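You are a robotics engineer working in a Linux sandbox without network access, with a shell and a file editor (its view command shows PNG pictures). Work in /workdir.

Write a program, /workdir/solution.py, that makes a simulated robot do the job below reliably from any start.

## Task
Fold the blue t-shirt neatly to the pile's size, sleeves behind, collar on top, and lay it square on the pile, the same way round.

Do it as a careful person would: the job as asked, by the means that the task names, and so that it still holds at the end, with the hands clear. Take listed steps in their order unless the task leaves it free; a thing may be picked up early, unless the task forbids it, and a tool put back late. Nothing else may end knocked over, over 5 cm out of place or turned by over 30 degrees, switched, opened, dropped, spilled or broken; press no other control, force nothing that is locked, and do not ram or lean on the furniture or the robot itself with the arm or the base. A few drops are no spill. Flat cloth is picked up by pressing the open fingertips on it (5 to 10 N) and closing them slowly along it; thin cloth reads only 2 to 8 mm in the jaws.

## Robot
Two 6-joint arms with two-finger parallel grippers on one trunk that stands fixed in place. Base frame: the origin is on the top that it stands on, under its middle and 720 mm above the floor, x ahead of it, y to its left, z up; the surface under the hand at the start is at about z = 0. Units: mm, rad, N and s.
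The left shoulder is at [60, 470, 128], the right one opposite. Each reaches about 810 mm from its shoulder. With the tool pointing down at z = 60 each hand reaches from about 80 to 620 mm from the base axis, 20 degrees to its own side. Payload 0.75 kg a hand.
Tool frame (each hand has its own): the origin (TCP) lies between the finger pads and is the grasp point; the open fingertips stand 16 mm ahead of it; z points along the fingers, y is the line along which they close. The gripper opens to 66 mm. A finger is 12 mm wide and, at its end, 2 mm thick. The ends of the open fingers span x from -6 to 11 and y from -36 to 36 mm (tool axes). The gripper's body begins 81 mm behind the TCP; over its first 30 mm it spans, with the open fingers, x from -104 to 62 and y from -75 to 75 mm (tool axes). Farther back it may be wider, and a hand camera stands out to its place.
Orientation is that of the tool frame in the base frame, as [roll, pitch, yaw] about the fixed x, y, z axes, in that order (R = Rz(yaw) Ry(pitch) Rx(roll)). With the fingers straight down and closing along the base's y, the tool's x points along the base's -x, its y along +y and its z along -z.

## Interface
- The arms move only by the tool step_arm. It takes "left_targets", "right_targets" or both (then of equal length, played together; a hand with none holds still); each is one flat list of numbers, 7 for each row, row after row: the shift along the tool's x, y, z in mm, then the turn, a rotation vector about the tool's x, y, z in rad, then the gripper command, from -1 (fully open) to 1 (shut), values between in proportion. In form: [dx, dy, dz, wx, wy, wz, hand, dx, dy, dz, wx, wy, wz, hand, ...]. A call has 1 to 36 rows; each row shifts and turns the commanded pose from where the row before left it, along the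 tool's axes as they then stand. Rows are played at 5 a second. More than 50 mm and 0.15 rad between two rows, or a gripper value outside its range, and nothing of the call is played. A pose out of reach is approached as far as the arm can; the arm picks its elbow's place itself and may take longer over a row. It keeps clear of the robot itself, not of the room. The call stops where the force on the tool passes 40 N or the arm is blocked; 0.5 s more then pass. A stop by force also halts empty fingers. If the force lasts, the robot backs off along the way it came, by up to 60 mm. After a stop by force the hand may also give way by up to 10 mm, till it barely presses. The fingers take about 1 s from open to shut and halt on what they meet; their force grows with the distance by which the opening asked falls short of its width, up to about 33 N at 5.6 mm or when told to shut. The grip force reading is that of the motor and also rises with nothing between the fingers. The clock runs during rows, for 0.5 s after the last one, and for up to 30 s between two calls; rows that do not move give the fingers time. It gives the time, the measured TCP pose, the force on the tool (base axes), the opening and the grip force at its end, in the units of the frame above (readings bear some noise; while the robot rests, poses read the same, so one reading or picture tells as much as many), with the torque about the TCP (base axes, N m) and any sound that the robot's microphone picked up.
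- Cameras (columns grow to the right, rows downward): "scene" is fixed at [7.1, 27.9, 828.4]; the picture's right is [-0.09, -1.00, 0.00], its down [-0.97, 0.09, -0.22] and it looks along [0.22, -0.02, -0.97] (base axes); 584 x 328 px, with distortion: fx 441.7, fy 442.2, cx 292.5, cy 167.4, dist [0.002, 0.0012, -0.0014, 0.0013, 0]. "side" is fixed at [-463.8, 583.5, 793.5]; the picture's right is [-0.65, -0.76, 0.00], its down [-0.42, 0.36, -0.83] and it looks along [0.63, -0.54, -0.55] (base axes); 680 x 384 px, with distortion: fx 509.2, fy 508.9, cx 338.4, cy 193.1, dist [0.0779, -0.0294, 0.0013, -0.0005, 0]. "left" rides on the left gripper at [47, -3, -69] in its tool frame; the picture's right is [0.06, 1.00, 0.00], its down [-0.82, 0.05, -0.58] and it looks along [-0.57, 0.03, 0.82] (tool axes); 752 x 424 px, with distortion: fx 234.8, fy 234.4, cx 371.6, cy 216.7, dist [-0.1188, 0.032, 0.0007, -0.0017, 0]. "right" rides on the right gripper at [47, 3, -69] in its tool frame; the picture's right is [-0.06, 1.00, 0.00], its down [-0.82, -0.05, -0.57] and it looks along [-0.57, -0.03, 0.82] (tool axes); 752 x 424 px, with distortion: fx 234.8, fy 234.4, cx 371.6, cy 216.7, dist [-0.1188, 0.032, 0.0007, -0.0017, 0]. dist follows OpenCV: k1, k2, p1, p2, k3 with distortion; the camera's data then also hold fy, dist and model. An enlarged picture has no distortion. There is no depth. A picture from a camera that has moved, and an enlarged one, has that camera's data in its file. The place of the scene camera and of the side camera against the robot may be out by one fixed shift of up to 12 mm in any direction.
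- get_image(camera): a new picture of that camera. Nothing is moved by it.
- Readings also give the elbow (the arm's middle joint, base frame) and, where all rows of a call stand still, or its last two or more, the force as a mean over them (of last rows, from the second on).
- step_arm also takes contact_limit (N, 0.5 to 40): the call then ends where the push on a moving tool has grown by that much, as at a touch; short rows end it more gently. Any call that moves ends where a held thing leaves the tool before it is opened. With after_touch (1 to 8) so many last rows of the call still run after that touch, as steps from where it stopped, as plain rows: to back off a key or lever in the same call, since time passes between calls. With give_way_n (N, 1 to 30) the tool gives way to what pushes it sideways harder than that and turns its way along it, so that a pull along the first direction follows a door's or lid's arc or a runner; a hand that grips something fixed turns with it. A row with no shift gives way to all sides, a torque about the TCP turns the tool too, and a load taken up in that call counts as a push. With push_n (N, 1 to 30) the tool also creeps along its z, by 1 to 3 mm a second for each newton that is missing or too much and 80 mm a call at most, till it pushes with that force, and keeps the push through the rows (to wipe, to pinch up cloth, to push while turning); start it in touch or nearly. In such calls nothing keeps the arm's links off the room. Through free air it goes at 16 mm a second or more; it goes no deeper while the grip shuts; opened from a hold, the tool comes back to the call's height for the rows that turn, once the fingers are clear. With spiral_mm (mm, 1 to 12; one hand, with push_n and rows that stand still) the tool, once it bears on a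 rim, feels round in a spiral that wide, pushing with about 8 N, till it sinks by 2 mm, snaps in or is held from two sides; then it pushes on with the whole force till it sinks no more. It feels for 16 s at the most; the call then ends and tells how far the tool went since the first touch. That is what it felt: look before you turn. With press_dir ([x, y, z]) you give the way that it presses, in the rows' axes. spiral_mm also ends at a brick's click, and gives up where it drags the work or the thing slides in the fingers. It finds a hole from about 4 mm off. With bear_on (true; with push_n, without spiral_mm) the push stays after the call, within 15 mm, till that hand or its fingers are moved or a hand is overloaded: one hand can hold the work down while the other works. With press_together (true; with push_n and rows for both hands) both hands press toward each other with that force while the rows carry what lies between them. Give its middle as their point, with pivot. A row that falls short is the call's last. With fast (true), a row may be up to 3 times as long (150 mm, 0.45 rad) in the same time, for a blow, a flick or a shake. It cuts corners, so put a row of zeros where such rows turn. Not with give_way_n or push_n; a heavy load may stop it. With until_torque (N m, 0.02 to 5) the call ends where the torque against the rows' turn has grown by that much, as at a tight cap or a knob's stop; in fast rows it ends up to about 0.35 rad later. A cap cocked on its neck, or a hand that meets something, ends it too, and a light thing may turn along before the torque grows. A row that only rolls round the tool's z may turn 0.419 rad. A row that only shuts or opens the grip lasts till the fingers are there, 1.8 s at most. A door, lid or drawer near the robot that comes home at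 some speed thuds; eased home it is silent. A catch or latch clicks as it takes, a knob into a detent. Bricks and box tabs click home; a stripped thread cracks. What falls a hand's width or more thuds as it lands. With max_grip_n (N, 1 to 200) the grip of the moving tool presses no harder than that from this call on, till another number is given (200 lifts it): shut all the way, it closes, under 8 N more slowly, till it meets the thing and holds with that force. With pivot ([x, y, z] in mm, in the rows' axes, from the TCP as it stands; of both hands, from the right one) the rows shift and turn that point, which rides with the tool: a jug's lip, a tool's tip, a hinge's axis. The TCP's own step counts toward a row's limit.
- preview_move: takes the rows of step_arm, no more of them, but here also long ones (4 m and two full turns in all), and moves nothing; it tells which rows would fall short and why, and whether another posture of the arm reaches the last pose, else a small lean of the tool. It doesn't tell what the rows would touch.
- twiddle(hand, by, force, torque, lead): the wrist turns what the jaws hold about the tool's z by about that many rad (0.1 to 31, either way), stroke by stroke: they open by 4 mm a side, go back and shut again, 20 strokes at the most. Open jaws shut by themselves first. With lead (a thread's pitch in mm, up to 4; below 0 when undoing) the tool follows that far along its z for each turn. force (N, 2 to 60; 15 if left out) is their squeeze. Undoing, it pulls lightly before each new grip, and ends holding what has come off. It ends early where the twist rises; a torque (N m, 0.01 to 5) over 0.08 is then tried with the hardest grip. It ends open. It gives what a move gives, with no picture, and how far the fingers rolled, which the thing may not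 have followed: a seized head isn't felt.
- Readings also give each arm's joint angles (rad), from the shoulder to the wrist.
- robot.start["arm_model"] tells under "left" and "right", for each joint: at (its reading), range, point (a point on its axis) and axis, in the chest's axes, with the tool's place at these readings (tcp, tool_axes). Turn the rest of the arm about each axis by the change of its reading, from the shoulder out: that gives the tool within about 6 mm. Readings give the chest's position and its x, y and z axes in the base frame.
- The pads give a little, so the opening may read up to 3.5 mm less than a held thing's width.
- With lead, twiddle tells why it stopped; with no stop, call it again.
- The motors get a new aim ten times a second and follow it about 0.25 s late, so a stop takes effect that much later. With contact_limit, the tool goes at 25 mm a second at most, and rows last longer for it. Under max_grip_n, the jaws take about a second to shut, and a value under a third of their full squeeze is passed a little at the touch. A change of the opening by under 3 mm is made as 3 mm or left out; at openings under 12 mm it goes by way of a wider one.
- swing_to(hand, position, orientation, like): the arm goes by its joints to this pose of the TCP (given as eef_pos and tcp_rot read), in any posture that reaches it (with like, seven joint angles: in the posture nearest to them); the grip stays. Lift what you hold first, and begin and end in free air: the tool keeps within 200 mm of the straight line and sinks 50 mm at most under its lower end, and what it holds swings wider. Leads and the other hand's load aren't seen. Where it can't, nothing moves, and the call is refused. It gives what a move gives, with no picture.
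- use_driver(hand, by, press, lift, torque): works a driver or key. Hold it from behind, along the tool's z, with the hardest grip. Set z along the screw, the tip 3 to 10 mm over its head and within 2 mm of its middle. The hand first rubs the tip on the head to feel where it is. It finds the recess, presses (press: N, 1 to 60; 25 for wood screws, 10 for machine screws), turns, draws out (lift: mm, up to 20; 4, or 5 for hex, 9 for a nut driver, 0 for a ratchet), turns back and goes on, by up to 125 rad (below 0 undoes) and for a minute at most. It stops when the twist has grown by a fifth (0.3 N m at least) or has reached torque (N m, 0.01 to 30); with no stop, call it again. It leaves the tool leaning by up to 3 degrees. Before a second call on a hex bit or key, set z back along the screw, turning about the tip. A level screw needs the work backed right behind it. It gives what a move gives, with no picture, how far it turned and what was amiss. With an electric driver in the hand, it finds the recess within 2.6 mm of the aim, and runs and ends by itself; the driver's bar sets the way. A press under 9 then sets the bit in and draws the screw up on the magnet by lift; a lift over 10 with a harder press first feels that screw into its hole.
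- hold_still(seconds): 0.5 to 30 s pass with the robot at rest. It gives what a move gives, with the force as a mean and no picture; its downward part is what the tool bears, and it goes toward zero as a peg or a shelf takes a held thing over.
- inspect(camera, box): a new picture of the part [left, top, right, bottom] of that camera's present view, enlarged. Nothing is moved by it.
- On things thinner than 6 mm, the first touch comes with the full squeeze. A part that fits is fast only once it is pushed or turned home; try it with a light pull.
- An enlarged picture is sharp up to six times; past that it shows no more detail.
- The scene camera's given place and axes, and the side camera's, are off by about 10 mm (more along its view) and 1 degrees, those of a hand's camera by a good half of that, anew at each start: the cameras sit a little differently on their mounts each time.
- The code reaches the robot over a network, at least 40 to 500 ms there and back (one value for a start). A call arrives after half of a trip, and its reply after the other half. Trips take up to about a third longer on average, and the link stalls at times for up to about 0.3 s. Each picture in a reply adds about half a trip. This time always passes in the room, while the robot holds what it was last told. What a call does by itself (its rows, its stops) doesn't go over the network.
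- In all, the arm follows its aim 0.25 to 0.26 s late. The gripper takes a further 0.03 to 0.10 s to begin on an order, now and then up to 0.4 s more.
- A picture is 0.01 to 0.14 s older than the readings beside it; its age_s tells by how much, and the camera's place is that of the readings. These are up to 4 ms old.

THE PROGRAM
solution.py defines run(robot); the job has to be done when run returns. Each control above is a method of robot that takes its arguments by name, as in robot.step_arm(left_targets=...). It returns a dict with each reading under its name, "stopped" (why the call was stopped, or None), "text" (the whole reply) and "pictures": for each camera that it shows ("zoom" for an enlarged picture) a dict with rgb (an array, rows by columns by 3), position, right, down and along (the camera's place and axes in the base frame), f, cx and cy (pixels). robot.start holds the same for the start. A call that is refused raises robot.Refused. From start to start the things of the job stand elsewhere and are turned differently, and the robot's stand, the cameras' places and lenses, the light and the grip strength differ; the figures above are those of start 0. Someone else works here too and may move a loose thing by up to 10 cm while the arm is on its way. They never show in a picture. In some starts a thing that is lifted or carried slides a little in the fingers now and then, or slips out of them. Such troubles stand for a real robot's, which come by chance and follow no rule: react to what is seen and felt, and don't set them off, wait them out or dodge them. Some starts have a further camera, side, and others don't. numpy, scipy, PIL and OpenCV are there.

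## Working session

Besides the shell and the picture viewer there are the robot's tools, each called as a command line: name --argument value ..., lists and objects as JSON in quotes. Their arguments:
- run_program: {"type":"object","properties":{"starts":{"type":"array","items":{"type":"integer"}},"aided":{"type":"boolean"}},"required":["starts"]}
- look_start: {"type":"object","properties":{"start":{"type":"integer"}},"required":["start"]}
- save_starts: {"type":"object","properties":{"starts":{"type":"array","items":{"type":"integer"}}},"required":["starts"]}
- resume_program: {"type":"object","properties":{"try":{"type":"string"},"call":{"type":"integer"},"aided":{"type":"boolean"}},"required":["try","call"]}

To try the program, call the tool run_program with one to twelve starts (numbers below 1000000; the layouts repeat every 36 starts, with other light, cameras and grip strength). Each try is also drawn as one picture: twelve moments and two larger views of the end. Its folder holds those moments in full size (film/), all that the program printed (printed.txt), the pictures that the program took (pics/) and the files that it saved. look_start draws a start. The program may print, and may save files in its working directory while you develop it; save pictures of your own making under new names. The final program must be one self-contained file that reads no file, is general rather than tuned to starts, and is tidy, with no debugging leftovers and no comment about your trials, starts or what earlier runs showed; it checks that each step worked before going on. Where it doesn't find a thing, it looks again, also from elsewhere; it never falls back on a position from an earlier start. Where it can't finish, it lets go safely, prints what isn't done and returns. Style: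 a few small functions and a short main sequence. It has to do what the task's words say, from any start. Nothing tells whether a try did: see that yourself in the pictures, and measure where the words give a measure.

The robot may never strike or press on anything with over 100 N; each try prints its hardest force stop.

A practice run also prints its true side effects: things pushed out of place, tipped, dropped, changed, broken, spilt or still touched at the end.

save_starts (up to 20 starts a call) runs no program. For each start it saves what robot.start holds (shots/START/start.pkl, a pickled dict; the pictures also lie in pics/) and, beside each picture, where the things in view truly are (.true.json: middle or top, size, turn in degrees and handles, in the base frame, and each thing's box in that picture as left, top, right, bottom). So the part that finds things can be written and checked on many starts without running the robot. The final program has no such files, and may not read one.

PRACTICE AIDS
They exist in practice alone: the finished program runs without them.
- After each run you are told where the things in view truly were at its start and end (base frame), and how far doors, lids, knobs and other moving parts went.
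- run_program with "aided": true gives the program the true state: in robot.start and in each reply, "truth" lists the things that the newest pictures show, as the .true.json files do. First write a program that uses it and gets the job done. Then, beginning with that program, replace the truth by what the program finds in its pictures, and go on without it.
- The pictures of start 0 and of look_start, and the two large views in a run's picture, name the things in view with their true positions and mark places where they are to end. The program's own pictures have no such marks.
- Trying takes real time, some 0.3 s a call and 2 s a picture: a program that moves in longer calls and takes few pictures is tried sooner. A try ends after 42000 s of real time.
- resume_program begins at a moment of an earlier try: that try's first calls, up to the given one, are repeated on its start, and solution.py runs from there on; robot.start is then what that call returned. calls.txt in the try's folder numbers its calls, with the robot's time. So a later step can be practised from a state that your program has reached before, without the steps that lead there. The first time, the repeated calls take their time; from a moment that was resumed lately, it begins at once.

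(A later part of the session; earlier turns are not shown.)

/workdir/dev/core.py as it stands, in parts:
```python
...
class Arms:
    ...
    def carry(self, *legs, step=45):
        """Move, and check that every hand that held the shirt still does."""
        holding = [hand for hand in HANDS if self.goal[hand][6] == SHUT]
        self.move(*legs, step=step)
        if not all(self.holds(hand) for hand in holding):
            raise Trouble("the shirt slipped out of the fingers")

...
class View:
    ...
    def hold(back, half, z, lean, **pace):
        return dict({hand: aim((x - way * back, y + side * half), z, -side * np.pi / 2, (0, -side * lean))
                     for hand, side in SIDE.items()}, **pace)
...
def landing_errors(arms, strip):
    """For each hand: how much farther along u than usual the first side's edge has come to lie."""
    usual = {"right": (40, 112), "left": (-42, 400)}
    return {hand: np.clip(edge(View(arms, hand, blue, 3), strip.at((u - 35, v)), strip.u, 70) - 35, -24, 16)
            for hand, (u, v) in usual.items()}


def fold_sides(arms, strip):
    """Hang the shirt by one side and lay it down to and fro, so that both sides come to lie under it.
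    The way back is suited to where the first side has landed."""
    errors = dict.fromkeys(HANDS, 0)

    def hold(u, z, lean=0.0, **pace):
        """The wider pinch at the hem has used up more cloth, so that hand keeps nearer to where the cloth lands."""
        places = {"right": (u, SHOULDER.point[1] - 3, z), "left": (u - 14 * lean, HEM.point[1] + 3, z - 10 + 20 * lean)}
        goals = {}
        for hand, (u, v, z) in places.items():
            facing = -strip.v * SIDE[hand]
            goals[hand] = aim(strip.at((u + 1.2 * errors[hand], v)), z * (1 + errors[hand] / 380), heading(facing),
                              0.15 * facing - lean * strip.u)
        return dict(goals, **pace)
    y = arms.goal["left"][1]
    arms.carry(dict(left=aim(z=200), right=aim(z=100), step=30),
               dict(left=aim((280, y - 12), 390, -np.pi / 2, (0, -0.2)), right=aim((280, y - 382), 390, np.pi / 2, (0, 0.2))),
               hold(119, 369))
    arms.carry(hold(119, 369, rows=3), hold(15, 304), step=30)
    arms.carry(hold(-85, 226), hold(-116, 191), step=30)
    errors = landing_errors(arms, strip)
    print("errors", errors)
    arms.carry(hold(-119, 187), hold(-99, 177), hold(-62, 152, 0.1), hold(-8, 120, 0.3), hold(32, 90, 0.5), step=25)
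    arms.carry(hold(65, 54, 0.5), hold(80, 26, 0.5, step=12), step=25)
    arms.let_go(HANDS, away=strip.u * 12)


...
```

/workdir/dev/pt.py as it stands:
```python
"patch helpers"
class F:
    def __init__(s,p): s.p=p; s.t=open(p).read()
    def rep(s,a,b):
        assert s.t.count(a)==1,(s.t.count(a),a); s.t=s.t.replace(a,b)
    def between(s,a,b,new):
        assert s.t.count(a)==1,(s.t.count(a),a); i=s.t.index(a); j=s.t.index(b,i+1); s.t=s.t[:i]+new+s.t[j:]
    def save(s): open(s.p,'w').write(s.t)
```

```bash
cd /workdir/dev; sed -n 296,488p core.py
```

```text
        self.rise(hands, 170)
        self.move({hand: aim((215, 370 * SIDE[hand]), 320, -SIDE[hand] * np.pi / 2, (0, -0.22 * SIDE[hand]), OPEN)
                   for hand in hands})

    def let_go(self, hands, away=(0, 0)):
        """Open a little, so that the fingers do not spread the cloth, and draw them out of it."""
        goals = {hand: self.goal[hand] for hand in hands}
        self.set_jaws(dict.fromkeys(hands, 30))
        self.move(dict({hand: aim(goal[:2] + away, goal[2] + 45) for hand, goal in goals.items()}, step=25),
                  {hand: aim(z=max(130, goal[2] + 60)) for hand, goal in goals.items()})

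    def put_down(self):
        holding = [hand for hand in HANDS if self.goal[hand][6] == SHUT]
        if holding:
            self.move({hand: aim(z=min(self.goal[hand][2], 90)) for hand in holding}, step=30)
            self.let_go(holding)

    def press_and_shut(self, hands, force):
        """Press the open fingertips down and shut them, a second time if the squeeze has stayed weak."""
        down = np.mean([self.pose(hand)[1].inv().apply([0, 0, -1]) for hand in hands], 0)
        self.move(dict({hand: aim() for hand in hands}, rows=7), {hand: aim(jaws=SHUT) for hand in hands},
                  push_n=force, press_dir=(down / np.linalg.norm(down)).tolist(), max_grip_n=25)
        for hand in hands:
            self.goal[hand][2] = self.pose(hand)[0][2]
        weak = [hand for hand in hands if self.readings[hand + "_grip_force"] < 15]
        if weak:
            self.set_jaws(dict.fromkeys(weak, SHUT), max_grip_n=18)

    def pinch(self, goals, what, thickness=1, force=7, farther=3):
        """Pinch up the cloth under the goals. A grip thinner than thickness is spread out again and tried harder."""
        goals = {hand: levelled(hand, goal) for hand, goal in goals.items()}
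        for attempt in range(4):
            self.move(dict(goals, rows=3), step=25)
            self.move({hand: aim(goal[:2] + unit(goal[3]) * farther * attempt) for hand, goal in goals.items()},
                      {hand: aim(z=23) for hand in goals}, step=10)
            self.press_and_shut(goals, force + 2 * attempt)
            goals = {hand: goal for hand, goal in goals.items()
                     if not self.holds(hand) or (self.opening(hand) < thickness and attempt < 2)}
            if not goals:
                return
            self.set_jaws({hand: goal[6] for hand, goal in goals.items()})
        raise Trouble("the fingers got no hold of " + what)

    def carry(self, *legs, step=45):
        """Move, and check that every hand that held the shirt still does."""
        holding = [hand for hand in HANDS if self.goal[hand][6] == SHUT]
        self.move(*legs, step=step)
        if not all(self.holds(hand) for hand in holding):
            raise Trouble("the shirt slipped out of the fingers")

    def carry_exactly(self, *legs, step):
        """Carry leg by leg, so that each makes good the sag of the one before."""
        for leg in legs:
            self.carry(leg, step=step)


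# ---------------------------------------------------------------- seeing

def project(camera, points):
    rays = np.asarray(points, float) - camera["position"]
    depth = np.maximum(rays @ camera["along"], 1e-3)
    x, y = rays @ camera["right"] / depth, rays @ camera["down"] / depth
    k1, k2, p1, p2 = camera["dist"][:4]
    r2 = np.minimum(x * x + y * y, 9)
    gain = 1 + k1 * r2 + k2 * r2 * r2
    return np.stack([camera["f"] * (x * gain + 2 * p1 * x * y + p2 * (r2 + 2 * x * x)) + camera["cx"],
                     camera["fy"] * (y * gain + p1 * (r2 + 2 * y * y) + 2 * p2 * x * y) + camera["cy"]], -1)


def blue(view):
    """+1 on the shirt and -1 off it, with the table as the measure of grey. Glare goes with what it blends into."""
    r, g, b = np.log(view.rgb + 12).transpose(2, 0, 1)
    b, g, white = b - r, g - r, view.rgb.min(2)
    glare = white > 0.8 * np.percentile(white, 99.9)
    table = (np.abs(b + 0.12) < 0.24) & (np.abs(g - 0.42 * b) < 0.08) & (white > 50) & ~glare
    if table.any():
        b, g = b - np.percentile(b[table], 35), g - np.percentile(g[table], 35)
    shirt = binary_erosion((b > 0.33) & (g > 0.12) & (b > g), iterations=2)
    other = ~binary_fill_holes(binary_dilation(glare | ((b > 0.22) & (g > 0.06) & (b > g))))
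    return np.where(cv2.watershed(np.uint8(view.rgb), np.int32(shirt + 2 * other)) == 1, 1, -1)


def pale(view):
    """Up to +1 where it is lighter and greener than round about, like the pile's top, and down to -1."""
    rgb = cv2.blur(view.rgb, (3, 3))
    light = np.log((rgb.min(2) + 20) / (265 - rgb.min(2))) + rgb @ np.float32([-1, 2, -1]) / 50
    around = np.ones([int(56 * view.camera["f"] / (view.camera["position"][2] - view.z)) | 1] * 2)
    high = cv2.dilate(np.where(view.clear, light, -9), around)
    low = cv2.erode(np.where(view.clear, light, 9), around)
    return np.clip(2 * (2 * light - high - low) / (np.abs(high - low) + 0.5), -1, 1)


def fingertips(pose, opening):
    return pose[0] + pose[1].apply([(6, side * opening / 2, 16) for side in (-1, 1)])


def mount_error(camera, pose, opening):
    """How far a hand's camera sits from its given place, judged by where it sees the dark fingertips; [] if unclear."""
    tips = fingertips(pose, opening)
    grey, expected, offsets = np.log(camera["rgb"].mean(2, dtype=np.float32) + 20), project(camera, tips), []
    for side, tip in zip((-1, 1), expected):
        wedge = np.ones((61, 61), np.float32)
        cv2.fillPoly(wedge, [np.array([(0, 0), (60, 30), (60, 70), (18, 70), (-4, 16)]) * (side, 1) + (30, 20)], 0)
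        around = cv2.getRectSubPix(grey, (121, 121), (tip[0], tip[1] + 10))
        _, score, _, at = cv2.minMaxLoc(cv2.matchTemplate(around, wedge, cv2.TM_CCOEFF_NORMED))
        if score < 0.72:
            return []
        offsets += [at[0] - 30, at[1] - 30]
    slopes = [(project(camera, tips - axis) - expected).ravel() for axis in pose[1].apply(np.eye(3))]
    return [np.linalg.lstsq(np.transpose(slopes), offsets, rcond=None)[0]]


class View:
    """A new picture, read on a level plane: +1 on the colour sought, -1 off it, 0 where it does not tell."""

    def __init__(self, arms, name, colour, z):
        self.name, self.z = name, z
        self.camera = self.picture = arms.robot.get_image(camera=name)["pictures"][name]
        self.rgb = cv2.GaussianBlur(self.picture["rgb"].astype(np.float32), (0, 0), 0.8)
        self.clear = np.ones(self.rgb.shape[:2], np.uint8)
        if name in HANDS:
            self.read_pose = arms.read_pose(name)
            arms.mounts[name] += mount_error(self.picture, self.read_pose, arms.opening(name))
            self.place_camera(arms)
            finger = np.array([(-16, -16), (10, -12), (330, 30), (450, 30), (450, 330), (60, 330), (-18, 25)])
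            for side, tip in zip((-1, 1), project(self.camera, fingertips(arms.pose(name), arms.opening(name)))):
                cv2.fillPoly(self.clear, [np.int32(tip + finger * (side, 1))], 0)
        self.evidence = np.float32(colour(self) * self.clear)

    def place_camera(self, arms):
        """Allow for what is known by now of the joints' offsets and of the camera's mount."""
        position, rotation = displaced(self.name, self.read_pose, arms.offsets[self.name])
        turn, mount = rotation * self.read_pose[1].inv(), np.median(arms.mounts[self.name] or [(0, 0, 0)], 0)
        self.camera = dict(self.picture, **{axis: turn.apply(self.picture[axis]) for axis in ("right", "down", "along")})
        self.camera["position"] = position + turn.apply(self.picture["position"] - self.read_pose[0]) + rotation.apply(mount)

    def __call__(self, xy):
        pixels = project(self.camera, np.concatenate([xy, np.full_like(xy[..., :1], self.z)], -1))
        return cv2.remap(self.evidence, pixels.astype(np.float32), None, cv2.INTER_LINEAR)


def square(half, cell):
    line = np.arange(-int(half / cell), int(half / cell) + 1) * float(cell)
    return np.stack(np.meshgrid(line, line), -1)


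def fit(view, outline, frame, spot, size, reach, span, cell=2):
    """Shift frame by up to reach and turn it by up to span till the outline, within size of its
    point spot, suits the view best. Gives that frame and the share of the outline that agrees."""
    grid = square(max(size), cell)
    inside = np.zeros(grid.shape[:2], np.uint8)
    cv2.fillPoly(inside, [np.int32(((np.array(outline) - spot) / cell + len(grid) // 2) * 16)], 1, shift=4)
    depth = cell * (cv2.distanceTransform(inside, cv2.DIST_L2, 5) - cv2.distanceTransform(1 - inside, cv2.DIST_L2, 5))
    window = np.clip(3 - 3 * np.linalg.norm(grid / size, axis=2), 0, 1)
    weights = np.float32(np.sign(depth) * np.exp(-(np.clip(depth, -99, 99) / 22) ** 2) * window)
    best, search = (frame, -1), square(max(size) + reach, cell) + spot
    for turn in np.linspace(-span, span, 2 * int(span / 0.045) + 1):
        tried = frame.pinned(spot, frame.at(spot), turn)
        scores = cv2.matchTemplate(view(tried.at(search)), weights, cv2.TM_CCORR) / np.abs(weights).sum()
        _, score, _, at = cv2.minMaxLoc(scores)
        if score > best[1]:
            best = tried.pinned(spot, tried.at(spot + (np.array(at) - len(scores) // 2) * cell)), score
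    return best


def edge(view, start, way, reach=150):
    """The distance from start along way at which the colour ends."""
    distances = np.arange(0.0, reach)
    band = start + distances[:, None, None] * way + np.arange(-12, 13, 3)[:, None] * left_of(way)
    return distances[np.argmax(np.cumsum(view(band).mean(1)))]


def home_in(arms, hand, grip, frame):
    """Bring a hand down over a grip, fitting its outline anew on the way; gives the goal for the pinch."""
    arms.rise([hand], 150)
    for z, doubt in ((150, grip.doubt), (105, (26, 0.15)), (62, (12, 0))):
        facing = frame.at(grip.facing) - frame.origin
        arms.move({hand: aim(frame.at(grip.point), z, heading(facing), facing * grip.lean, OPEN)})
        frame, score = fit(View(arms, hand, blue, grip.z), grip.outline, frame, grip.spot, grip.size, *doubt)
        if score < 0.4:
            raise Trouble(grip.name + " was not found")
    return aim(frame.at(grip.point), 45, heading(facing), facing * grip.lean, grip.jaws)


def look_down(arms, hand, point, along, colour, z, height):
    """The view of a point on the level z from a hand that faces along or against the given way."""
    facing = unit(wrap(heading(along), heading(point - ARM_ROOT[hand][:2]), np.pi))
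    arms.rise([hand], z + 75)
    arms.move({hand: aim(point + (32 - 0.21 * height) * facing, max(z + height, arms.goal[hand][2]),
                         heading(facing), (0, 0), OPEN)}, {hand: aim(z=z + height)})
    return View(arms, hand, colour, z)
```

```bash
cd /workdir/dev; cat mk.py; echo ------; cat real.py; echo ------; cat spy.py; echo -----; cat ly.py; echo ----; cat cf.py
```

```text
"mk.py 'starts:dict' ... -> dev solution with per-start variants"
import sys,pickle,numpy as np
V={}
for a in sys.argv[1:]:
    ks,d=a.split(':',1)
    for k in ks.split(','):
        s=pickle.load(open(f'/workdir/shots/{k}/start.pkl','rb')); V.setdefault(round(float(np.sum(s['left_eef_pos'])+np.sum(s['right_eef_pos'])),1),{}).update(eval('dict(%s)'%d))
open('/workdir/solution.py','w').write(''.join(open(f).read() for f in('core.py','spy.py','real.py'))+'_VAR=%r\n'%V)
------
def _setup(s):
    def stage(tag,F=lambda r,*a:r): return lambda r,*a:_tell(tag,F(r,*a))
    _hook('spread',stage('spread')); _hook('lay_collar',stage('collar'))
    _hook('fold_sides',lambda r,a,f:_tell('strip',_G.pop('strip')),lambda a,f:_G.__setitem__('strip',f))
    _hook('carry',lambda r,*a,**k:_tell('lay',_G['strip'],('scene','side')) if 'strip' in _G and LAYPICS else None,cls=Arms)
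    _hook('measure_strip',lambda r,a,f:_tell('fold',r,()))
    _hook('carry_exactly',before=lambda *a,**k:_tell('hang',_pile(),('scene','side')),cls=Arms)
    v=_VAR.get(round(float(np.sum(s.start['left_eef_pos'])+np.sum(s.start['right_eef_pos'])),1),{}); globals().update(v); print('VARIANT',v)
def _finish(s):
    a=_G['arms']; P=_pile(); print('FINISH'); _tell('end',P,('scene','side'))
    n,f=near_and_far(P); look_at_pile(a,n,P,340,0,0,0); _tell('end',P,()); a.park([n]); look_at_pile(a,f,P,260,.9,0,0); a.park([f])
LAYPICS=True
------


# ======================= dev only =======================
import sys as _sys, time as _time, pickle as _pickle, traceback as _tb
np.set_printoptions(suppress=True,precision=1,linewidth=200)
_LOG=open('log.txt','w'); _REC=[]; _G={}
def print(*a):
    _LOG.write(' '.join(map(str,a))+'\n'); _LOG.flush()
_BODY=np.array([[x,y,z] for x in np.linspace(-104,62,6) for y in np.linspace(-75,75,5) for z in(-81,-111)]+[[x,y,z] for x in(47,85) for y in(-22,22) for z in(-55,-100)]+[[x,y,z] for x in(-30,30) for y in(-30,30) for z in(-160,-200,-230)]+[[0,y,z] for y in(-36,36) for z in(-40,16)])
_W={}
def _where():
    f=_sys._getframe(2); n=[]
    while f and f.f_code.co_name not in('run','_run'):
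        if f.f_code.co_name not in('move','carry','picture','__init__','<dictcomp>','<listcomp>','_w','<lambda>','fold_shirt','carry_exactly'): n.append(f.f_code.co_name)
        f=f.f_back
    return '.'.join(n[::-1])
def _warn(tag,poses):
    P={h:p+R.apply(_BODY) for h,(p,R) in poses.items()}; d={'hands':np.linalg.norm(P['left'][:,None]-P['right'],axis=2).min()-30}
    for h,Q in P.items():
        x=np.interp(Q[:,2],[100,420],[0,-100]); d['pole'+h[0]]=(np.hypot(Q[:,0]-x,Q[:,1])-np.where(Q[:,2]<105,48,22)).min()-20
        d['window'+h[0]]=570-Q[:,0].max(); d['base'+h[0]]=np.linalg.norm((Q-ARM_ROOT[h])[:,:2],axis=1).min()-70
    for k,v in d.items():
        if v<_W.get((tag,k),0): _W[tag,k]=v
class Spy:
    def __init__(s,robot): s.r=robot; s.start=robot.start; s.Refused=robot.Refused; s.truth=robot.start.get('truth'); s.n=0; s.dry=type(robot).__name__=='Fake'
    def step_arm(s,**a):
        tag=_where(); t0=_time.time(); A=_G['arms']; r=s.r.step_arm(**a); s.n+=1
        print('%d %s wall %.0f clock %s %s'%(s.n,tag,_time.time()-t0,r.get('clock'),r['stopped'] or ''))
        for h in HANDS:
            if h+'_targets' in a:
                R=Rotation.from_euler('xyz',r[h+'_tcp_rot']); M=R.as_matrix()
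                print('    %s cmd %s off %s rot %s tilt %.0f cross %.0f F %s w %.1f gf %.0f'%(h[0],A.sent[h][0].round(),r[h+'_eef_pos']-A.sent[h][0],np.degrees((R*A.sent[h][1].inv()).as_rotvec()),np.degrees(np.arccos(np.clip(-M[2,2],-1,1))),np.degrees(np.arcsin(M[2,1])),r[h+'_force'],r[h+'_gripper_width'],r[h+'_grip_force']))
        x=[e for e in r['text'].split('chest axes')[1].split('\n')[1:] if e.strip()]+[e for e in r['text'].split('clock')[0].split('\n') if e.strip() and not s.dry]
        if x and x!=_G.get('x'): print('    TEXT',' '.join(x)[:400])
        _G['x']=x; _REC.append((tag,{k:v for k,v in r.items() if k not in('text','pictures')},dict(A.goal)))
        return r
    def get_image(s,camera):
        r=s.r.get_image(camera=camera); s.n+=1
        if r.get('truth'): s.truth=r['truth']
        _REC.append(('pic '+camera,{k:v for k,v in r['pictures'][camera].items() if k!='rgb'},r.get('truth'),_where())); return r
    def __getattr__(s,k): return getattr(s.r,k)
def _shirt():
    T=[t for t in _G['spy'].truth or [] if 'blue' in t['name']]; return T[0] if T else None
def _pile():
    if _G['spy'].dry and 'pile' not in _G: _G['pile']=Frame((75,215),np.radians(151))
    T=sorted([t for t in _G['spy'].truth or [] if 'folded' in t['name']],key=lambda t:-t['centre'][2])
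    if T and T[0]['centre'][2]>25: _G['pile']=Frame(T[0]['centre'][:2],np.radians(T[0]['yaw']+90))
    return _G.get('pile')
def _tell(tag,F=None,cams=('scene',)):
    for c in cams:
        if c!='side' or c in _G['spy'].start['pictures']: _G['spy'].get_image(camera=c)
    t=_shirt()
    if t: print('  TRUTH',tag,[[*(F.inside(p[:2]) if F else np.array(p[:2])).round().astype(int).tolist(),int(p[2])] for p in(*t['own_corners'],t['neck'])],'top',t['top_z'],'corners',[(F.inside(p[:2]) if F else np.array(p[:2])).round().astype(int).tolist() for p in t['corners']])
def _hook(name,after=None,before=None,cls=None):
    f=getattr(cls,name) if cls else globals()[name]
    def _w(*a,**k):
        if before: before(*a,**k)
        r=f(*a,**k); q=after(r,*a,**k) if after else None
        return r if q is None else q
    setattr(cls,name,_w) if cls else globals().__setitem__(name,_w)
def _fit(r,view,outline,frame,spot,*a):
    if _G.get('quiet'): _G['quiet'].append(r[1]); return (frame,1) if _G['spy'].dry else None
    print('    FIT %.2f moved'%r[1],frame.inside(r[0].at(spot))-spot,'turn %.0f'%np.degrees(r[0].angle-frame.angle)); _REC.append(('fit',r[0].origin,r[0].angle,r[0].flip,r[1])); _G['frame']=r[0]
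    if outline is PILE and _pile(): print('      vs truth',_pile().inside(r[0].at(spot))-spot,'%.0f'%np.degrees(wrap(r[0].angle-_pile().angle)))
    if _G['spy'].dry and a[1]<150: return frame,1
def _reconciled(r,arms,views,pile):
    q=np.array(_G.pop('quiet')[1:]).reshape(5,-1); print('  VOTE %.3f %.3f'%(q[0].mean(),q[1].mean()),'scores',(q[-1]*100).astype(int)); print('  MOUNT',[(len(m),np.median(m,0)) for m in arms.mounts.values() if m])
    if _G['spy'].dry: arms.offsets={h:np.zeros(8) for h in HANDS}
    print('  OFFSETS',*[np.degrees(o) for o in arms.offsets.values()]); _REC.append(('offsets',dict(arms.offsets))); return _pilecheck('near',r)
def _pilecheck(tag,F):
    P=_pile()
    if P: print('  PILE',tag,P.inside(F.origin),'turn %.1f'%np.degrees(wrap(F.angle-P.angle)))
    _REC.append(('pile',F.origin,F.angle))
    if _G['spy'].dry: return P
_plan=Arms.plan
def _plan2(s,leg,hands,step):
    tag=_where().replace('._plan2','')
    for row in _plan(s,leg,hands,step): _warn(tag,row[1]); yield row
Arms.plan=_plan2
_hook('__init__',lambda r,s,robot:_G.__setitem__('arms',s),cls=Arms)
_hook('fit',_fit)
_hook('pile_guesses',lambda r,a:[_pilecheck('guess',g) or g for g in r])
_hook('reconcile',_reconciled,lambda *a:_G.__setitem__('quiet',[0]))
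_hook('find_end',lambda r,a,h,tip,out:print('    END moved',Frame(tip,heading(out)).inside(r)) or (tip if _G['spy'].dry or _G.get('ghost') else None))
_hook('middle_across',lambda r,a,h,p,*k:print('    WIDTH',r[1]) or ((p,180,r[2]) if _G['spy'].dry or _G.get('ghost') else None))
_hook('free_place',lambda r,*a:print('  STRIP at',r.origin))
_run=run
def run(robot):
    _G['spy']=s=Spy(robot); t0=_time.time(); _pile()
    try: _setup(s); _run(s); _finish(s)
    except Exception: print('CRASH',_tb.format_exc())
    print('WARN',' '.join('%s/%s:%d'%(*k,v) for k,v in _W.items() if v<-10)); print('total wall %.0f'%(_time.time()-t0)); _pickle.dump(_REC,open('log.pkl','wb'))
def _finish(s): pass
-----
from off import *
import re
# cloth's marks during the to-and-fro lay-down (strip frame): far hem, held hem, far cuff, held cuff, neck
run=sys.argv[1]; A={}
for d in sorted(glob.glob(f'/workdir/runs/{run}_*'),key=lambda d:int(d.split('start')[-1])):
    k=d.split('start')[-1]; T=open(d+'/log.txt').read(); m=[np.array(eval(x)) for x in re.findall(r'TRUTH (?:lay|strip) (\[\[.*?\]\])',T)]
    P=pile_of(pics(run,k)); b=P.v[0]<0; A[k]=(b,np.array([x[[1,0,2,3,4] if b else [0,1,3,2,4]] for x in m]))
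for i in map(int,sys.argv[2].split(',')):
    print('stage',i)
    for b in(0,1):
        for k,(bb,m) in A.items():
            if bb==b and len(m)>i: print('  ','AB'[b],k.rjust(2),' | '.join('%4d %4d %3d'%tuple(p) for p in m[i]))
----
from off import *
import re
# per side: lean change since the pinch, and how far the cuff / hem seam moved outward
R=[]
for run in sys.argv[1:]:
  for d in sorted(glob.glob(f'/workdir/runs/{run}_*'),key=lambda d:int(d.split('start')[-1])):
    k=d.split('start')[-1]; L=pickle.load(open(d+'/log.pkl','rb')); T=open(d+'/log.txt').read()
    def tr(tag):
        m=re.findall(r'TRUTH %s (\[\[.*?\]\]) top ([\d.]+) corners (.*)'%tag,T); return (np.array(eval(m[0][0])),np.array(eval(m[0][2]))) if m else None
    if not(tr('fold') and tr('end')): continue
    P=pile_of(pics(run,k)); hs=HANDS if P.v[0]>0 else HANDS[::-1]
    i0=[i for i,e in enumerate(L) if e[0].endswith('press_and_shut') and e[0].startswith('lay_on_pile')][-1]; M=[e for e in L[i0:] if e[0]=='lay_on_pile']; o=''
    f,e=tr('fold'),tr('end'); pre=[x for x in L[:i0+1] if x[0].endswith('press_and_shut') and x[0].startswith('lay_on_pile')]
    for i,h in enumerate(hs):
        sg=(-1,1)[i]; ln=lambda r:np.arccos(-Rotation.from_euler('xyz',r[h+'_tcp_rot']).as_matrix()[2,2]); l0=ln(pre[-1][1]); dl=[ln(m[1])-l0 for m in M[:4]]
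        cuff=sg*((e[0][3-i,0]-e[0][4,0])-(f[0][3-i,0]-f[0][4,0])); hem=sg*(e[0][i,0]-f[0][i,0]); ex=(min,max)[i]
        sh0=sg*(ex(f[1][f[1][:,1]>0][:,0])-f[0][4,0]); sh=sg*(ex(e[1][e[1][:,1]>0][:,0])-e[0][4,0]); first=(i==0)==(P.v[0]>0)
        w=M[0][1][h+'_gripper_width']; R.append((first,dl[0],w,sg*(f[0][3-i,0]-f[0][4,0]),sh0,cuff,sh,hem))
        o+=' | %s%s w %.1f l %.2f dl %s c0 %4d cuff %4d sh %3d>%3d hem %3d'%('FN'[i],'*' if first else ' ',w,l0,' '.join('%3d'%(100*x) for x in dl[:3:2]),R[-1][3],cuff,sh0,sh,hem)
    print(run,k.rjust(2),o)
R=np.array(R,float); R=R[R[:,2]>4.6]
for first in(0,1):
    Q=R[R[:,0]==first]; X=np.c_[np.ones(len(Q)),Q[:,1]-.25,Q[:,4]-90]
    for n,j in(('cuff',5),('sh',6),('hem',7)):
        c=np.linalg.lstsq(X,Q[:,j],rcond=None)[0]; print('first' if first else 'held',len(Q),n,c,'res %.1f'%np.std(Q[:,j]-X@c))
```

```bash
cd /workdir/dev; python3 - <<'E'
from pt import F
f=F('core.py')
f.rep('usual = {"right": (40, 112), "left": (-42, 400)}','usual = {"right": (52, 112), "left": (-30, 400)}')
f.rep('''               hold(119, 369))
    arms.carry(hold(119, 369, rows=3), hold(15, 304), step=30)
    arms.carry(hold(-85, 226), hold(-116, 191), step=30)''','''               hold(131, 369))
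    arms.carry(hold(131, 369, rows=3), hold(27, 304), step=30)
    arms.carry(hold(-73, 226), hold(-104, 191), step=30)''')
f.rep('''hold(-119, 187), hold(-99, 177), hold(-62, 152, 0.1), hold(-8, 120, 0.3), hold(32, 90, 0.5), step=25)
    arms.carry(hold(65, 54, 0.5), hold(80, 26, 0.5, step=12), step=25)''','''hold(-107, 187), hold(-87, 177), hold(-50, 152, 0.1), hold(4, 120, 0.3), hold(44, 90, 0.5), step=25)
    arms.carry(hold(77, 54, 0.5), hold(92, 26, 0.5, step=12), step=25)''')
f.save()
E
diff core_v6.py core.py; python3 ly.py 027 2,3,5; cat fake.py | head -60
```

```text
25,26c25
< HALF, LEAN, MORE, JAWS, WIDER, SKEW = 55, 0.59, 0.2, 62, 3, 0.3
< SLEEVE = ((-58, 152, 0.1), (0, 126, 0.3), (40, 95, 0.5))
---
> HALF, LEAN, MORE, JAWS, WIDER, SKEW = 57, 0.59, 0.2, 62, 3, 0.3
38,39c37,38
< HEM = Grip("the hem", SHIRT, (92, 401), (0, -1), 0.25, 60, (130, 415), (85, 60), (75, 0.6), 5)
< SHOULDER = Grip("the shoulder", SHIRT, (92, 35), (0, 1), 0.2, 46, (80, 15), (100, 60), (36, 0.2), 6)
---
> HEM = Grip("the hem", SHIRT, (96, 401), (0, -1), 0.25, 60, (130, 415), (85, 60), (75, 0.6), 5)
> SHOULDER = Grip("the shoulder", SHIRT, (96, 36), (0, 1), 0.2, 46, (62, 8), (80, 50), (36, 0.2), 6)
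660a660,666
> def landing_errors(arms, strip):
>     """For each hand: how much farther along u than usual the first side's edge has come to lie."""
>     usual = {"right": (52, 112), "left": (-30, 400)}
>     return {hand: np.clip(edge(View(arms, hand, blue, 3), strip.at((u - 35, v)), strip.u, 70) - 35, -24, 16)
>             for hand, (u, v) in usual.items()}
> 
> 
662c668,671
<     """Hang the shirt by one side and lay it down to and fro, so that both sides come to lie under it."""
---
>     """Hang the shirt by one side and lay it down to and fro, so that both sides come to lie under it.
>     The way back is suited to where the first side has landed."""
>     errors = dict.fromkeys(HANDS, 0)
> 
666,667c675,680
<         return dict({hand: aim(strip.at(place[:2]), place[2], heading(-strip.v * SIDE[hand]),
<                                -strip.v * SIDE[hand] * 0.15 - strip.u * lean) for hand, place in places.items()}, **pace)
---
>         goals = {}
>         for hand, (u, v, z) in places.items():
>             facing = -strip.v * SIDE[hand]
>             goals[hand] = aim(strip.at((u + 1.2 * errors[hand], v)), z * (1 + errors[hand] / 380), heading(facing),
>                               0.15 * facing - lean * strip.u)
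>         return dict(goals, **pace)
671,675c684,690
<                hold(119, 365))
<     arms.carry(hold(119, 365, rows=3), hold(15, 300), step=30)
<     arms.carry(hold(-85, 222), hold(-113, 189), step=30)
<     arms.carry(hold(-93, 179), *[hold(*how) for how in SLEEVE], step=25)
<     arms.carry(hold(73, 54, 0.5), hold(88, 26, 0.5, step=12), step=25)
---
>                hold(131, 369))
>     arms.carry(hold(131, 369, rows=3), hold(27, 304), step=30)
>     arms.carry(hold(-73, 226), hold(-104, 191), step=30)
>     errors = landing_errors(arms, strip)
>     print("errors", errors)
>     arms.carry(hold(-107, 187), hold(-87, 177), hold(-50, 152, 0.1), hold(4, 120, 0.3), hold(44, 90, 0.5), step=25)
>     arms.carry(hold(77, 54, 0.5), hold(92, 26, 0.5, step=12), step=25)
stage 2
   A  2  -49  424   2 |  -97  436 119 |   44  104   1 | -102   88  23 | -136   12 102
   A  7  -40  436   2 |  -95  429 123 |   47  111   5 | -110   91  12 | -141   18  87
   A 12  -32  425   2 |  -99  436 119 |   45   98   2 | -102   91  26 | -132    8 103
   A 13  -31  410   2 | -106  418 121 |   33   98   9 |  -99   83  39 | -136   -3 111
   A 23  -23  423   2 |  -98  441 120 |   55   99   5 |  -98   89  30 | -125   11 107
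   A 25  -35  425   2 |  -96  433 121 |   49  105   3 |  -90   87  31 | -123    3  95
   B  5  -50  419   2 |  -93  421 112 |   35  111   2 |  -77   77  45 | -111    3 102
   B  9  -54  412   2 |  -95  425 111 |   50   98   3 |  -65   77  48 | -109   -1 111
   B 20  -69  424   2 | -105  422 100 |   35  114   3 |  -78   84  40 |  -97    4 105
   B 26  -44  417   2 | -111  409 117 |   35   99   3 |  -84   83  48 | -118   -2 112
   B 29  -35  407   2 | -112  423 108 |   20   97   5 | -102   81  42 | -125   -5 112
   B 33  -30  415   2 |  -88  425 112 |   25   86   5 |  -73   77  26 | -119    4 114
stage 3
   A  2  -50  424   2 |   29  432  22 |   44  104   1 |  -64   84  14 |  -17    9  20
   A  7  -41  435   2 |   28  423  46 |   47  111   4 |  -67   90  13 |  -13   12  33
   A 12  -31  428   2 |   27  434  38 |   45   98   2 |  -75   95  11 |  -18    8  29
   A 13  -28  413   2 |   22  416  40 |   33   98   9 |  -57   80  10 |  -16   -3  27
   A 23  -23  425   2 |   33  438  26 |   54   98   1 |  -60   89   8 |  -12   10  13
   A 25  -35  425   2 |   31  431  39 |   49  105   2 |  -61   87   9 |  -17    4  25
   B  5  -50  419   2 |   20  424  10 |   35  111   2 |  -58   78  15 |  -23    0  23
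   B  9  -53  413   2 |   25  427  31 |   50   98   2 |  -30   83  15 |   -6   -2  30
   B 20  -68  424   2 |   17  424  12 |   35  114   2 |  -61   86  20 |  -11    4  31
   B 26  -43  417   2 |   14  419  28 |   35   99   2 |  -59   83  12 |  -11   -2  37
   B 29  -34  407   2 |    2  425   9 |   21   97   4 |  -72   83  11 |  -14   -4  25
   B 33  -30  416   2 |   27  427  27 |   26   87   4 |  -67   82  10 |   -9    1  40
stage 5
   A  2  -43  427   2 |   41  434   2 |   47  104   1 |  -57   85  15 |    7   10   2
   A  7  -41  435   2 |   51  426   2 |   52  112   1 |  -61   88  15 |    5   11   2
   A 12  -30  428   2 |   46  435   2 |   52  100   1 |  -64   94  11 |    8    7   2
   A 13  -28  413   2 |   54  413   2 |   37   95   4 |  -56   82  10 |    5    0   2
   A 23  -21  425   2 |   42  437   6 |   58   96   1 |  -56   91  10 |   12   11   2
   A 25  -27  426   2 |   56  429   2 |   53  104   1 |  -55   89  13 |    5    6   2
   B  5  -41  420   1 |   31  425   1 |   40  113   1 |  -48   79  14 |   10    5   3
   B  9  -40  415   2 |   43  423   2 |   50  100   1 |  -25   84  13 |   17   -1   2
   B 20  -61  425   2 |   17  425   1 |   36  114   1 |  -57   85  15 |    8    9   2
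   B 26  -41  418   2 |   31  421   3 |   37  100   1 |  -53   83  13 |   14    1   2
   B 29  -22  405   2 |   14  423   2 |   34  100   1 |  -54   83  11 |   17   -1   2
   B 33  -27  415   2 |   40  425   2 |   30   89   1 |  -60   82   9 |   23    2   2
"dry run of solution.py against a kinematic stand-in (syntax and reach only)"
import sys,pickle,json,glob,os,numpy as np
from scipy.spatial.transform import Rotation as Rot
class Fake:
    fake=True
    class Refused(Exception): pass
    def __init__(s,k):
        s.start=pickle.load(open(f'/workdir/shots/{k}/start.pkl','rb'))
        s.start['truth']=[t for f in glob.glob(f'/workdir/shots/{k}/pics/*scene.true.json') for t in json.load(open(f))['things']]
        s.r={k:v for k,v in s.start.items() if k!='pictures'}; s.r['stopped']=None; s.r['text']='chest axes'; s.r['clock']=0.
    def step_arm(s,**a):
        for h in('left','right'):
            rows=np.reshape(a.get(h+'_targets',[]),(-1,7)); p=np.array(s.r[h+'_eef_pos'],float); R=Rot.from_euler('xyz',s.r[h+'_tcp_rot'])
            big=3 if a.get('fast') else 1; assert len(rows)<=36
            for r in rows:
                assert np.linalg.norm(r[:3])<=50*big and np.linalg.norm(r[3:6])<=0.15*big and abs(r[6])<=1,r
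                p=p+R.apply(r[:3]); R=R*Rot.from_rotvec(r[3:6]); s.r[h+'_gripper_width']=max(3,33*(1-r[6])); s.r[h+'_grip_force']=25*(r[6]==1)
            s.r[h+'_eef_pos']=list(p); s.r[h+'_tcp_rot']=list(R.as_euler('xyz'))
            if len(rows): n=len(rows)
        s.r['clock']=round(s.r['clock']+n*0.2+0.5,1); return dict(s.r)
    def preview_move(s,**a): return dict(text='',stopped=None)
    def hold_still(s,seconds): return dict(s.r)
    def get_image(s,camera): return dict(s.r,pictures={camera:s.start['pictures'][camera]})
    def inspect(s,camera,box): return dict(s.r,pictures={'zoom':s.start['pictures'][camera]})
os.chdir('/tmp'); ns={}; exec(compile(open('/workdir/solution.py').read(),'solution.py','exec'),ns); ns['run'](Fake(int(sys.argv[1])))
```

```bash
cd /workdir/dev; python3 mk.py; for k in 19 5; do timeout 500 python3 fake.py $k; grep -c . /tmp/log.txt; grep "CRASH\|Not done\|WARN\|errors\|gaps" /tmp/log.txt | cut -c1-400; done; cp core.py core_v7.py
```

```text
286
errors {'right': np.float64(-24.0), 'left': np.float64(-24.0)}
gaps [[-94.5, -94.5], [-94.5, -94.5], [-94.5, -94.5], [-112.0, -112.0]]
Not done: the shirt does not lie within 25 mm of the pile's size and edges
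WARN spread/basel:-42 fold_sides/windowr:-12
289
errors {'right': np.float64(-24.0), 'left': np.float64(-24.0)}
gaps [[-94.5, -94.5], [-94.5, -94.5], [-94.5, -94.5], [-112.0, -112.0]]
Not done: the shirt does not lie within 25 mm of the pile's size and edges
WARN take.home_in/polel:-37 take.pinch/polel:-42 take.pinch.press_and_shut/polel:-42 spread/polel:-36 lay_collar/baser:-11 lay_on_pile/poler:-19 lay_on_pile/basel:-42 lay_on_pile/hands:-15solution.py:422: RuntimeWarning: invalid value encountered in cast
  cv2.fillPoly(self.clear, [np.int32(tip + finger * (side, 1))], 0)
solution.py:422: RuntimeWarning: invalid value encountered in cast
  cv2.fillPoly(self.clear, [np.int32(tip + finger * (side, 1))], 0)
```

run_program --starts '[5,9,26,33,29,40,46,67,19,61,52,70]' --aided true

```text
start 5: the program ran to its end; ended at 225 s after 146 calls; force stops 0; side effects: none; picture: runs/028_start5/film.png
truly, at the start (base frame, mm): blue t-shirt middle [161.0, -160.0, 25.0], its own corners (two of the hem, then the upper outer ends) [[201.0, -168.0, 2.0], [153.0, -126.0, 39.0], [122.0, -58.0, 18.0], [229.0, -255.0, 1.0]], the middle of its top edge [34.0, -127.0, 5.0], 23% lying open; folded t-shirt middle [140.0, 219.0, 31.0], turned 62.0 degrees
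truly, at the end (base frame, mm): blue t-shirt middle [138.0, 213.0, 54.0], its own corners (two of the hem, then the upper outer ends) [[26.0, 181.0, 44.0], [112.0, 355.0, 47.0], [75.0, 244.0, 48.0], [76.0, 255.0, 51.0]], the middle of its top edge [31.0, 256.0, 43.0], 31% lying open; folded t-shirt middle [140.0, 219.0, 31.0], turned 62.0 degrees; folded t-shirt middle [132.0, 216.0, 10.0], turned 59.0 degrees

start 9: the program ran to its end; ended at 198 s after 141 calls; force stops 0; side effects: none; picture: runs/028_start9/film.png
truly, at the start (base frame, mm): blue t-shirt middle [189.0, -71.0, 25.0], its own corners (two of the hem, then the upper outer ends) [[225.0, -91.0, 2.0], [192.0, -36.0, 39.0], [183.0, 38.0, 18.0], [225.0, -182.0, 1.0]], the middle of its top edge [79.0, -1.0, 5.0], 23% lying open; folded t-shirt middle [170.0, 185.0, 31.0], turned 89.0 degrees; folded t-shirt middle [160.0, 183.0, 10.0], turned 87.0 degrees
truly, at the end (base frame, mm): blue t-shirt middle [172.0, 186.0, 56.0], its own corners (two of the hem, then the upper outer ends) [[92.0, 149.0, 49.0], [87.0, 218.0, 51.0], [113.0, 167.0, 52.0], [96.0, 204.0, 63.0]], the middle of its top edge [65.0, 183.0, 43.0], 28% lying open; folded t-shirt middle [170.0, 185.0, 31.0], turned 89.0 degrees; folded t-shirt middle [160.0, 183.0, 10.0], turned 87.0 degrees

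start 26: the program ran to its end; ended at 256 s after 143 calls; force stops 0; side effects: none; picture: runs/028_start26/film.png
truly, at the start (base frame, mm): blue t-shirt middle [175.0, -92.0, 25.0], its own corners (two of the hem, then the upper outer ends) [[206.0, -119.0, 2.0], [185.0, -59.0, 39.0], [193.0, 16.0, 18.0], [186.0, -209.0, 1.0]], the middle of its top edge [82.0, 0.0, 5.0], 22% lying open; folded t-shirt middle [235.0, 181.0, 31.0], turned 83.0 degrees; folded t-shirt middle [225.0, 184.0, 10.0], turned 81.0 degrees
truly, at the end (base frame, mm): blue t-shirt middle [236.0, 177.0, 56.0], its own corners (two of the hem, then the upper outer ends) [[146.0, 126.0, 50.0], [171.0, 234.0, 57.0], [185.0, 217.0, 50.0], [174.0, 201.0, 49.0]], the middle of its top edge [126.0, 197.0, 43.0], 28% lying open; folded t-shirt middle [235.0, 181.0, 31.0], turned 83.0 degrees; folded t-shirt middle [225.0, 184.0, 10.0], turned 81.0 degrees

start 33: the program ran to its end; ended at 230 s after 142 calls; force stops 0; side effects: none; picture: runs/028_start33/film.png
truly, at the start (base frame, mm): blue t-shirt middle [159.0, -124.0, 25.0], its own corners (two of the hem, then the upper outer ends) [[199.0, -128.0, 2.0], [148.0, -90.0, 38.0], [113.0, -26.0, 16.0], [234.0, -213.0, 1.0]], the middle of its top edge [30.0, -100.0, 5.0], 22% lying open
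truly, at the end (base frame, mm): blue t-shirt middle [85.0, 203.0, 56.0], its own corners (two of the hem, then the upper outer ends) [[-26.0, 180.0, 45.0], [51.0, 273.0, 69.0], [44.0, 247.0, 67.0], [27.0, 250.0, 61.0]], the middle of its top edge [-10.0, 255.0, 43.0], 28% lying open; folded t-shirt middle [81.0, 218.0, 31.0], turned 62.0 degrees; folded t-shirt middle [72.0, 215.0, 10.0], turned 59.0 degrees

start 29: the program ran to its end; ended at 206 s after 145 calls; force stops 0; side effects: none; picture: runs/028_start29/film.png
truly, at the start (base frame, mm): blue t-shirt middle [203.0, -7.0, 25.0], its own corners (two of the hem, then the upper outer ends) [[240.0, -23.0, 2.0], [202.0, 28.0, 39.0], [186.0, 101.0, 18.0], [249.0, -114.0, 1.0]], the middle of its top edge [86.0, 52.0, 5.0], 23% lying open; folded t-shirt middle [243.0, 286.0, 31.0], turned 114.0 degrees; folded t-shirt middle [235.0, 279.0, 10.0], turned 112.0 degrees
truly, at the end (base frame, mm): blue t-shirt middle [249.0, 281.0, 58.0], its own corners (two of the hem, then the upper outer ends) [[193.0, 206.0, 45.0], [162.0, 269.0, 51.0], [204.0, 257.0, 48.0], [168.0, 271.0, 62.0]], the middle of its top edge [154.0, 226.0, 43.0], 26% lying open; folded t-shirt middle [243.0, 286.0, 31.0], turned 114.0 degrees; folded t-shirt middle [235.0, 279.0, 10.0], turned 112.0 degrees

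start 40: the program ran to its end; ended at 256 s after 141 calls; force stops 0; side effects: none; picture: runs/028_start40/film.png
truly, at the start (base frame, mm): blue t-shirt middle [202.0, -61.0, 25.0], its own corners (two of the hem, then the upper outer ends) [[240.0, -75.0, 2.0], [199.0, -27.0, 39.0], [178.0, 46.0, 18.0], [255.0, -166.0, 1.0]], the middle of its top edge [82.0, -9.0, 5.0], 22% lying open; folded t-shirt middle [163.0, 210.0, 31.0], turned 91.0 degrees; folded t-shirt middle [153.0, 206.0, 10.0], turned 88.0 degrees
truly, at the end (base frame, mm): blue t-shirt middle [166.0, 204.0, 55.0], its own corners (two of the hem, then the upper outer ends) [[74.0, 162.0, 50.0], [73.0, 253.0, 52.0], [111.0, 231.0, 54.0], [103.0, 233.0, 61.0]], the middle of its top edge [53.0, 198.0, 43.0], 27% lying open; folded t-shirt middle [163.0, 210.0, 31.0], turned 91.0 degrees; folded t-shirt middle [153.0, 206.0, 10.0], turned 88.0 degrees

start 46: the program ran to its end; ended at 208 s after 144 calls; force stops 0; side effects: none; picture: runs/028_start46/film.png
truly, at the start (base frame, mm): blue t-shirt middle [193.0, -71.0, 25.0], its own corners (two of the hem, then the upper outer ends) [[223.0, -99.0, 2.0], [204.0, -38.0, 39.0], [212.0, 36.0, 18.0], [203.0, -188.0, 1.0]], the middle of its top edge [102.0, 23.0, 5.0], 23% lying open; folded t-shirt middle [231.0, 267.0, 31.0], turned 85.0 degrees; folded t-shirt middle [221.0, 268.0, 10.0], turned 82.0 degrees
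truly, at the end (base frame, mm): blue t-shirt middle [232.0, 262.0, 56.0], its own corners (two of the hem, then the upper outer ends) [[140.0, 233.0, 53.0], [156.0, 319.0, 60.0], [185.0, 296.0, 51.0], [162.0, 279.0, 60.0]], the middle of its top edge [125.0, 276.0, 43.0], 28% lying open; folded t-shirt middle [231.0, 267.0, 31.0], turned 85.0 degrees; folded t-shirt middle [221.0, 268.0, 10.0], turned 82.0 degrees

start 67: the program ran to its end; ended at 245 s after 144 calls; force stops 0; side effects: none; picture: runs/028_start67/film.png
truly, at the start (base frame, mm): blue t-shirt middle [188.0, -22.0, 25.0], its own corners (two of the hem, then the upper outer ends) [[226.0, -35.0, 2.0], [184.0, 12.0, 38.0], [162.0, 84.0, 18.0], [242.0, -126.0, 1.0]], the middle of its top edge [66.0, 28.0, 5.0], 23% lying open; folded t-shirt middle [154.0, 226.0, 31.0], turned 94.0 degrees; folded t-shirt middle [142.0, 220.0, 10.0], turned 91.0 degrees
truly, at the end (base frame, mm): blue t-shirt middle [155.0, 226.0, 57.0], its own corners (two of the hem, then the upper outer ends) [[63.0, 172.0, 52.0], [53.0, 271.0, 52.0], [93.0, 265.0, 52.0], [91.0, 260.0, 69.0]], the middle of its top edge [46.0, 212.0, 44.0], 27% lying open; folded t-shirt middle [154.0, 226.0, 31.0], turned 94.0 degrees; folded t-shirt middle [142.0, 220.0, 10.0], turned 91.0 degrees

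start 19: the program ran to its end; ended at 217 s after 144 calls; force stops 0; side effects: none; picture: runs/028_start19/film.png
truly, at the start (base frame, mm): blue t-shirt middle [223.0, 117.0, 25.0], its own corners (two of the hem, then the upper outer ends) [[183.0, 114.0, 2.0], [240.0, 86.0, 39.0], [287.0, 28.0, 18.0], [134.0, 192.0, 1.0]], the middle of its top edge [355.0, 116.0, 5.0], 23% lying open; folded t-shirt middle [188.0, -237.0, 31.0], turned -117.0 degrees; folded t-shirt middle [197.0, -233.0, 10.0], turned -120.0 degrees
truly, at the end (base frame, mm): blue t-shirt middle [177.0, -227.0, 55.0], its own corners (two of the hem, then the upper outer ends) [[282.0, -218.0, 54.0], [220.0, -331.0, 50.0], [234.0, -227.0, 62.0], [221.0, -273.0, 49.0]], the middle of its top edge [281.0, -278.0, 43.0], 31% lying open; folded t-shirt middle [186.0, -239.0, 31.0], turned -118.0 degrees; folded t-shirt middle [195.0, -235.0, 10.0], turned -120.0 degrees

start 61: the program ran to its end; ended at 222 s after 142 calls; force stops 0; side effects: none; picture: runs/028_start61/film.png
truly, at the start (base frame, mm): blue t-shirt middle [175.0, 124.0, 25.0], its own corners (two of the hem, then the upper outer ends) [[142.0, 148.0, 2.0], [167.0, 90.0, 39.0], [165.0, 15.0, 18.0], [155.0, 239.0, 1.0]], the middle of its top edge [274.0, 39.0, 5.0], 23% lying open; folded t-shirt middle [175.0, -244.0, 31.0], turned -56.0 degrees; folded t-shirt middle [180.0, -239.0, 10.0], turned -58.0 degrees
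truly, at the end (base frame, mm): blue t-shirt middle [165.0, -255.0, 54.0], its own corners (two of the hem, then the upper outer ends) [[211.0, -157.0, 50.0], [271.0, -245.0, 53.0], [193.0, -228.0, 67.0], [211.0, -252.0, 47.0]], the middle of its top edge [262.0, -191.0, 43.0], 30% lying open; folded t-shirt middle [169.0, -248.0, 31.0], turned -56.0 degrees; folded t-shirt middle [176.0, -242.0, 10.0], turned -59.0 degrees

start 52: the program ran to its end; ended at 211 s after 141 calls; force stops 0; side effects: none; picture: runs/028_start52/film.png
truly, at the start (base frame, mm): blue t-shirt middle [158.0, 108.0, 25.0], its own corners (two of the hem, then the upper outer ends) [[118.0, 107.0, 2.0], [174.0, 77.0, 39.0], [218.0, 16.0, 18.0], [73.0, 187.0, 1.0]], the middle of its top edge [289.0, 101.0, 5.0], 22% lying open; folded t-shirt middle [221.0, -233.0, 31.0], turned -109.0 degrees; folded t-shirt middle [230.0, -231.0, 10.0], turned -111.0 degrees
truly, at the end (base frame, mm): blue t-shirt middle [207.0, -230.0, 56.0], its own corners (two of the hem, then the upper outer ends) [[294.0, -223.0, 52.0], [263.0, -303.0, 54.0], [254.0, -266.0, 61.0], [249.0, -255.0, 57.0]], the middle of its top edge [311.0, -263.0, 43.0], 29% lying open; folded t-shirt middle [219.0, -236.0, 31.0], turned -109.0 degrees; folded t-shirt middle [229.0, -233.0, 10.0], turned -111.0 degrees

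start 70: the program ran to its end; ended at 188 s after 138 calls; force stops 0; side effects: none; picture: runs/028_start70/film.png
truly, at the start (base frame, mm): blue t-shirt middle [190.0, 74.0, 25.0], its own corners (two of the hem, then the upper outer ends) [[153.0, 89.0, 2.0], [192.0, 39.0, 39.0], [209.0, -34.0, 18.0], [143.0, 181.0, 1.0]], the middle of its top edge [308.0, 16.0, 5.0], 22% lying open; folded t-shirt middle [197.0, -167.0, 31.0], turned -76.0 degrees; folded t-shirt middle [207.0, -154.0, 10.0], turned -78.0 degrees
truly, at the end (base frame, mm): blue t-shirt middle [230.0, -156.0, 60.0], its own corners (two of the hem, then the upper outer ends) [[261.0, -89.0, 46.0], [279.0, -166.0, 56.0], [264.0, -158.0, 60.0], [248.0, -143.0, 50.0]], the middle of its top edge [326.0, -152.0, 5.0], 25% lying open; folded t-shirt middle [194.0, -169.0, 31.0], turned -76.0 degrees; folded t-shirt middle [206.0, -155.0, 10.0], turned -78.0 degrees
```

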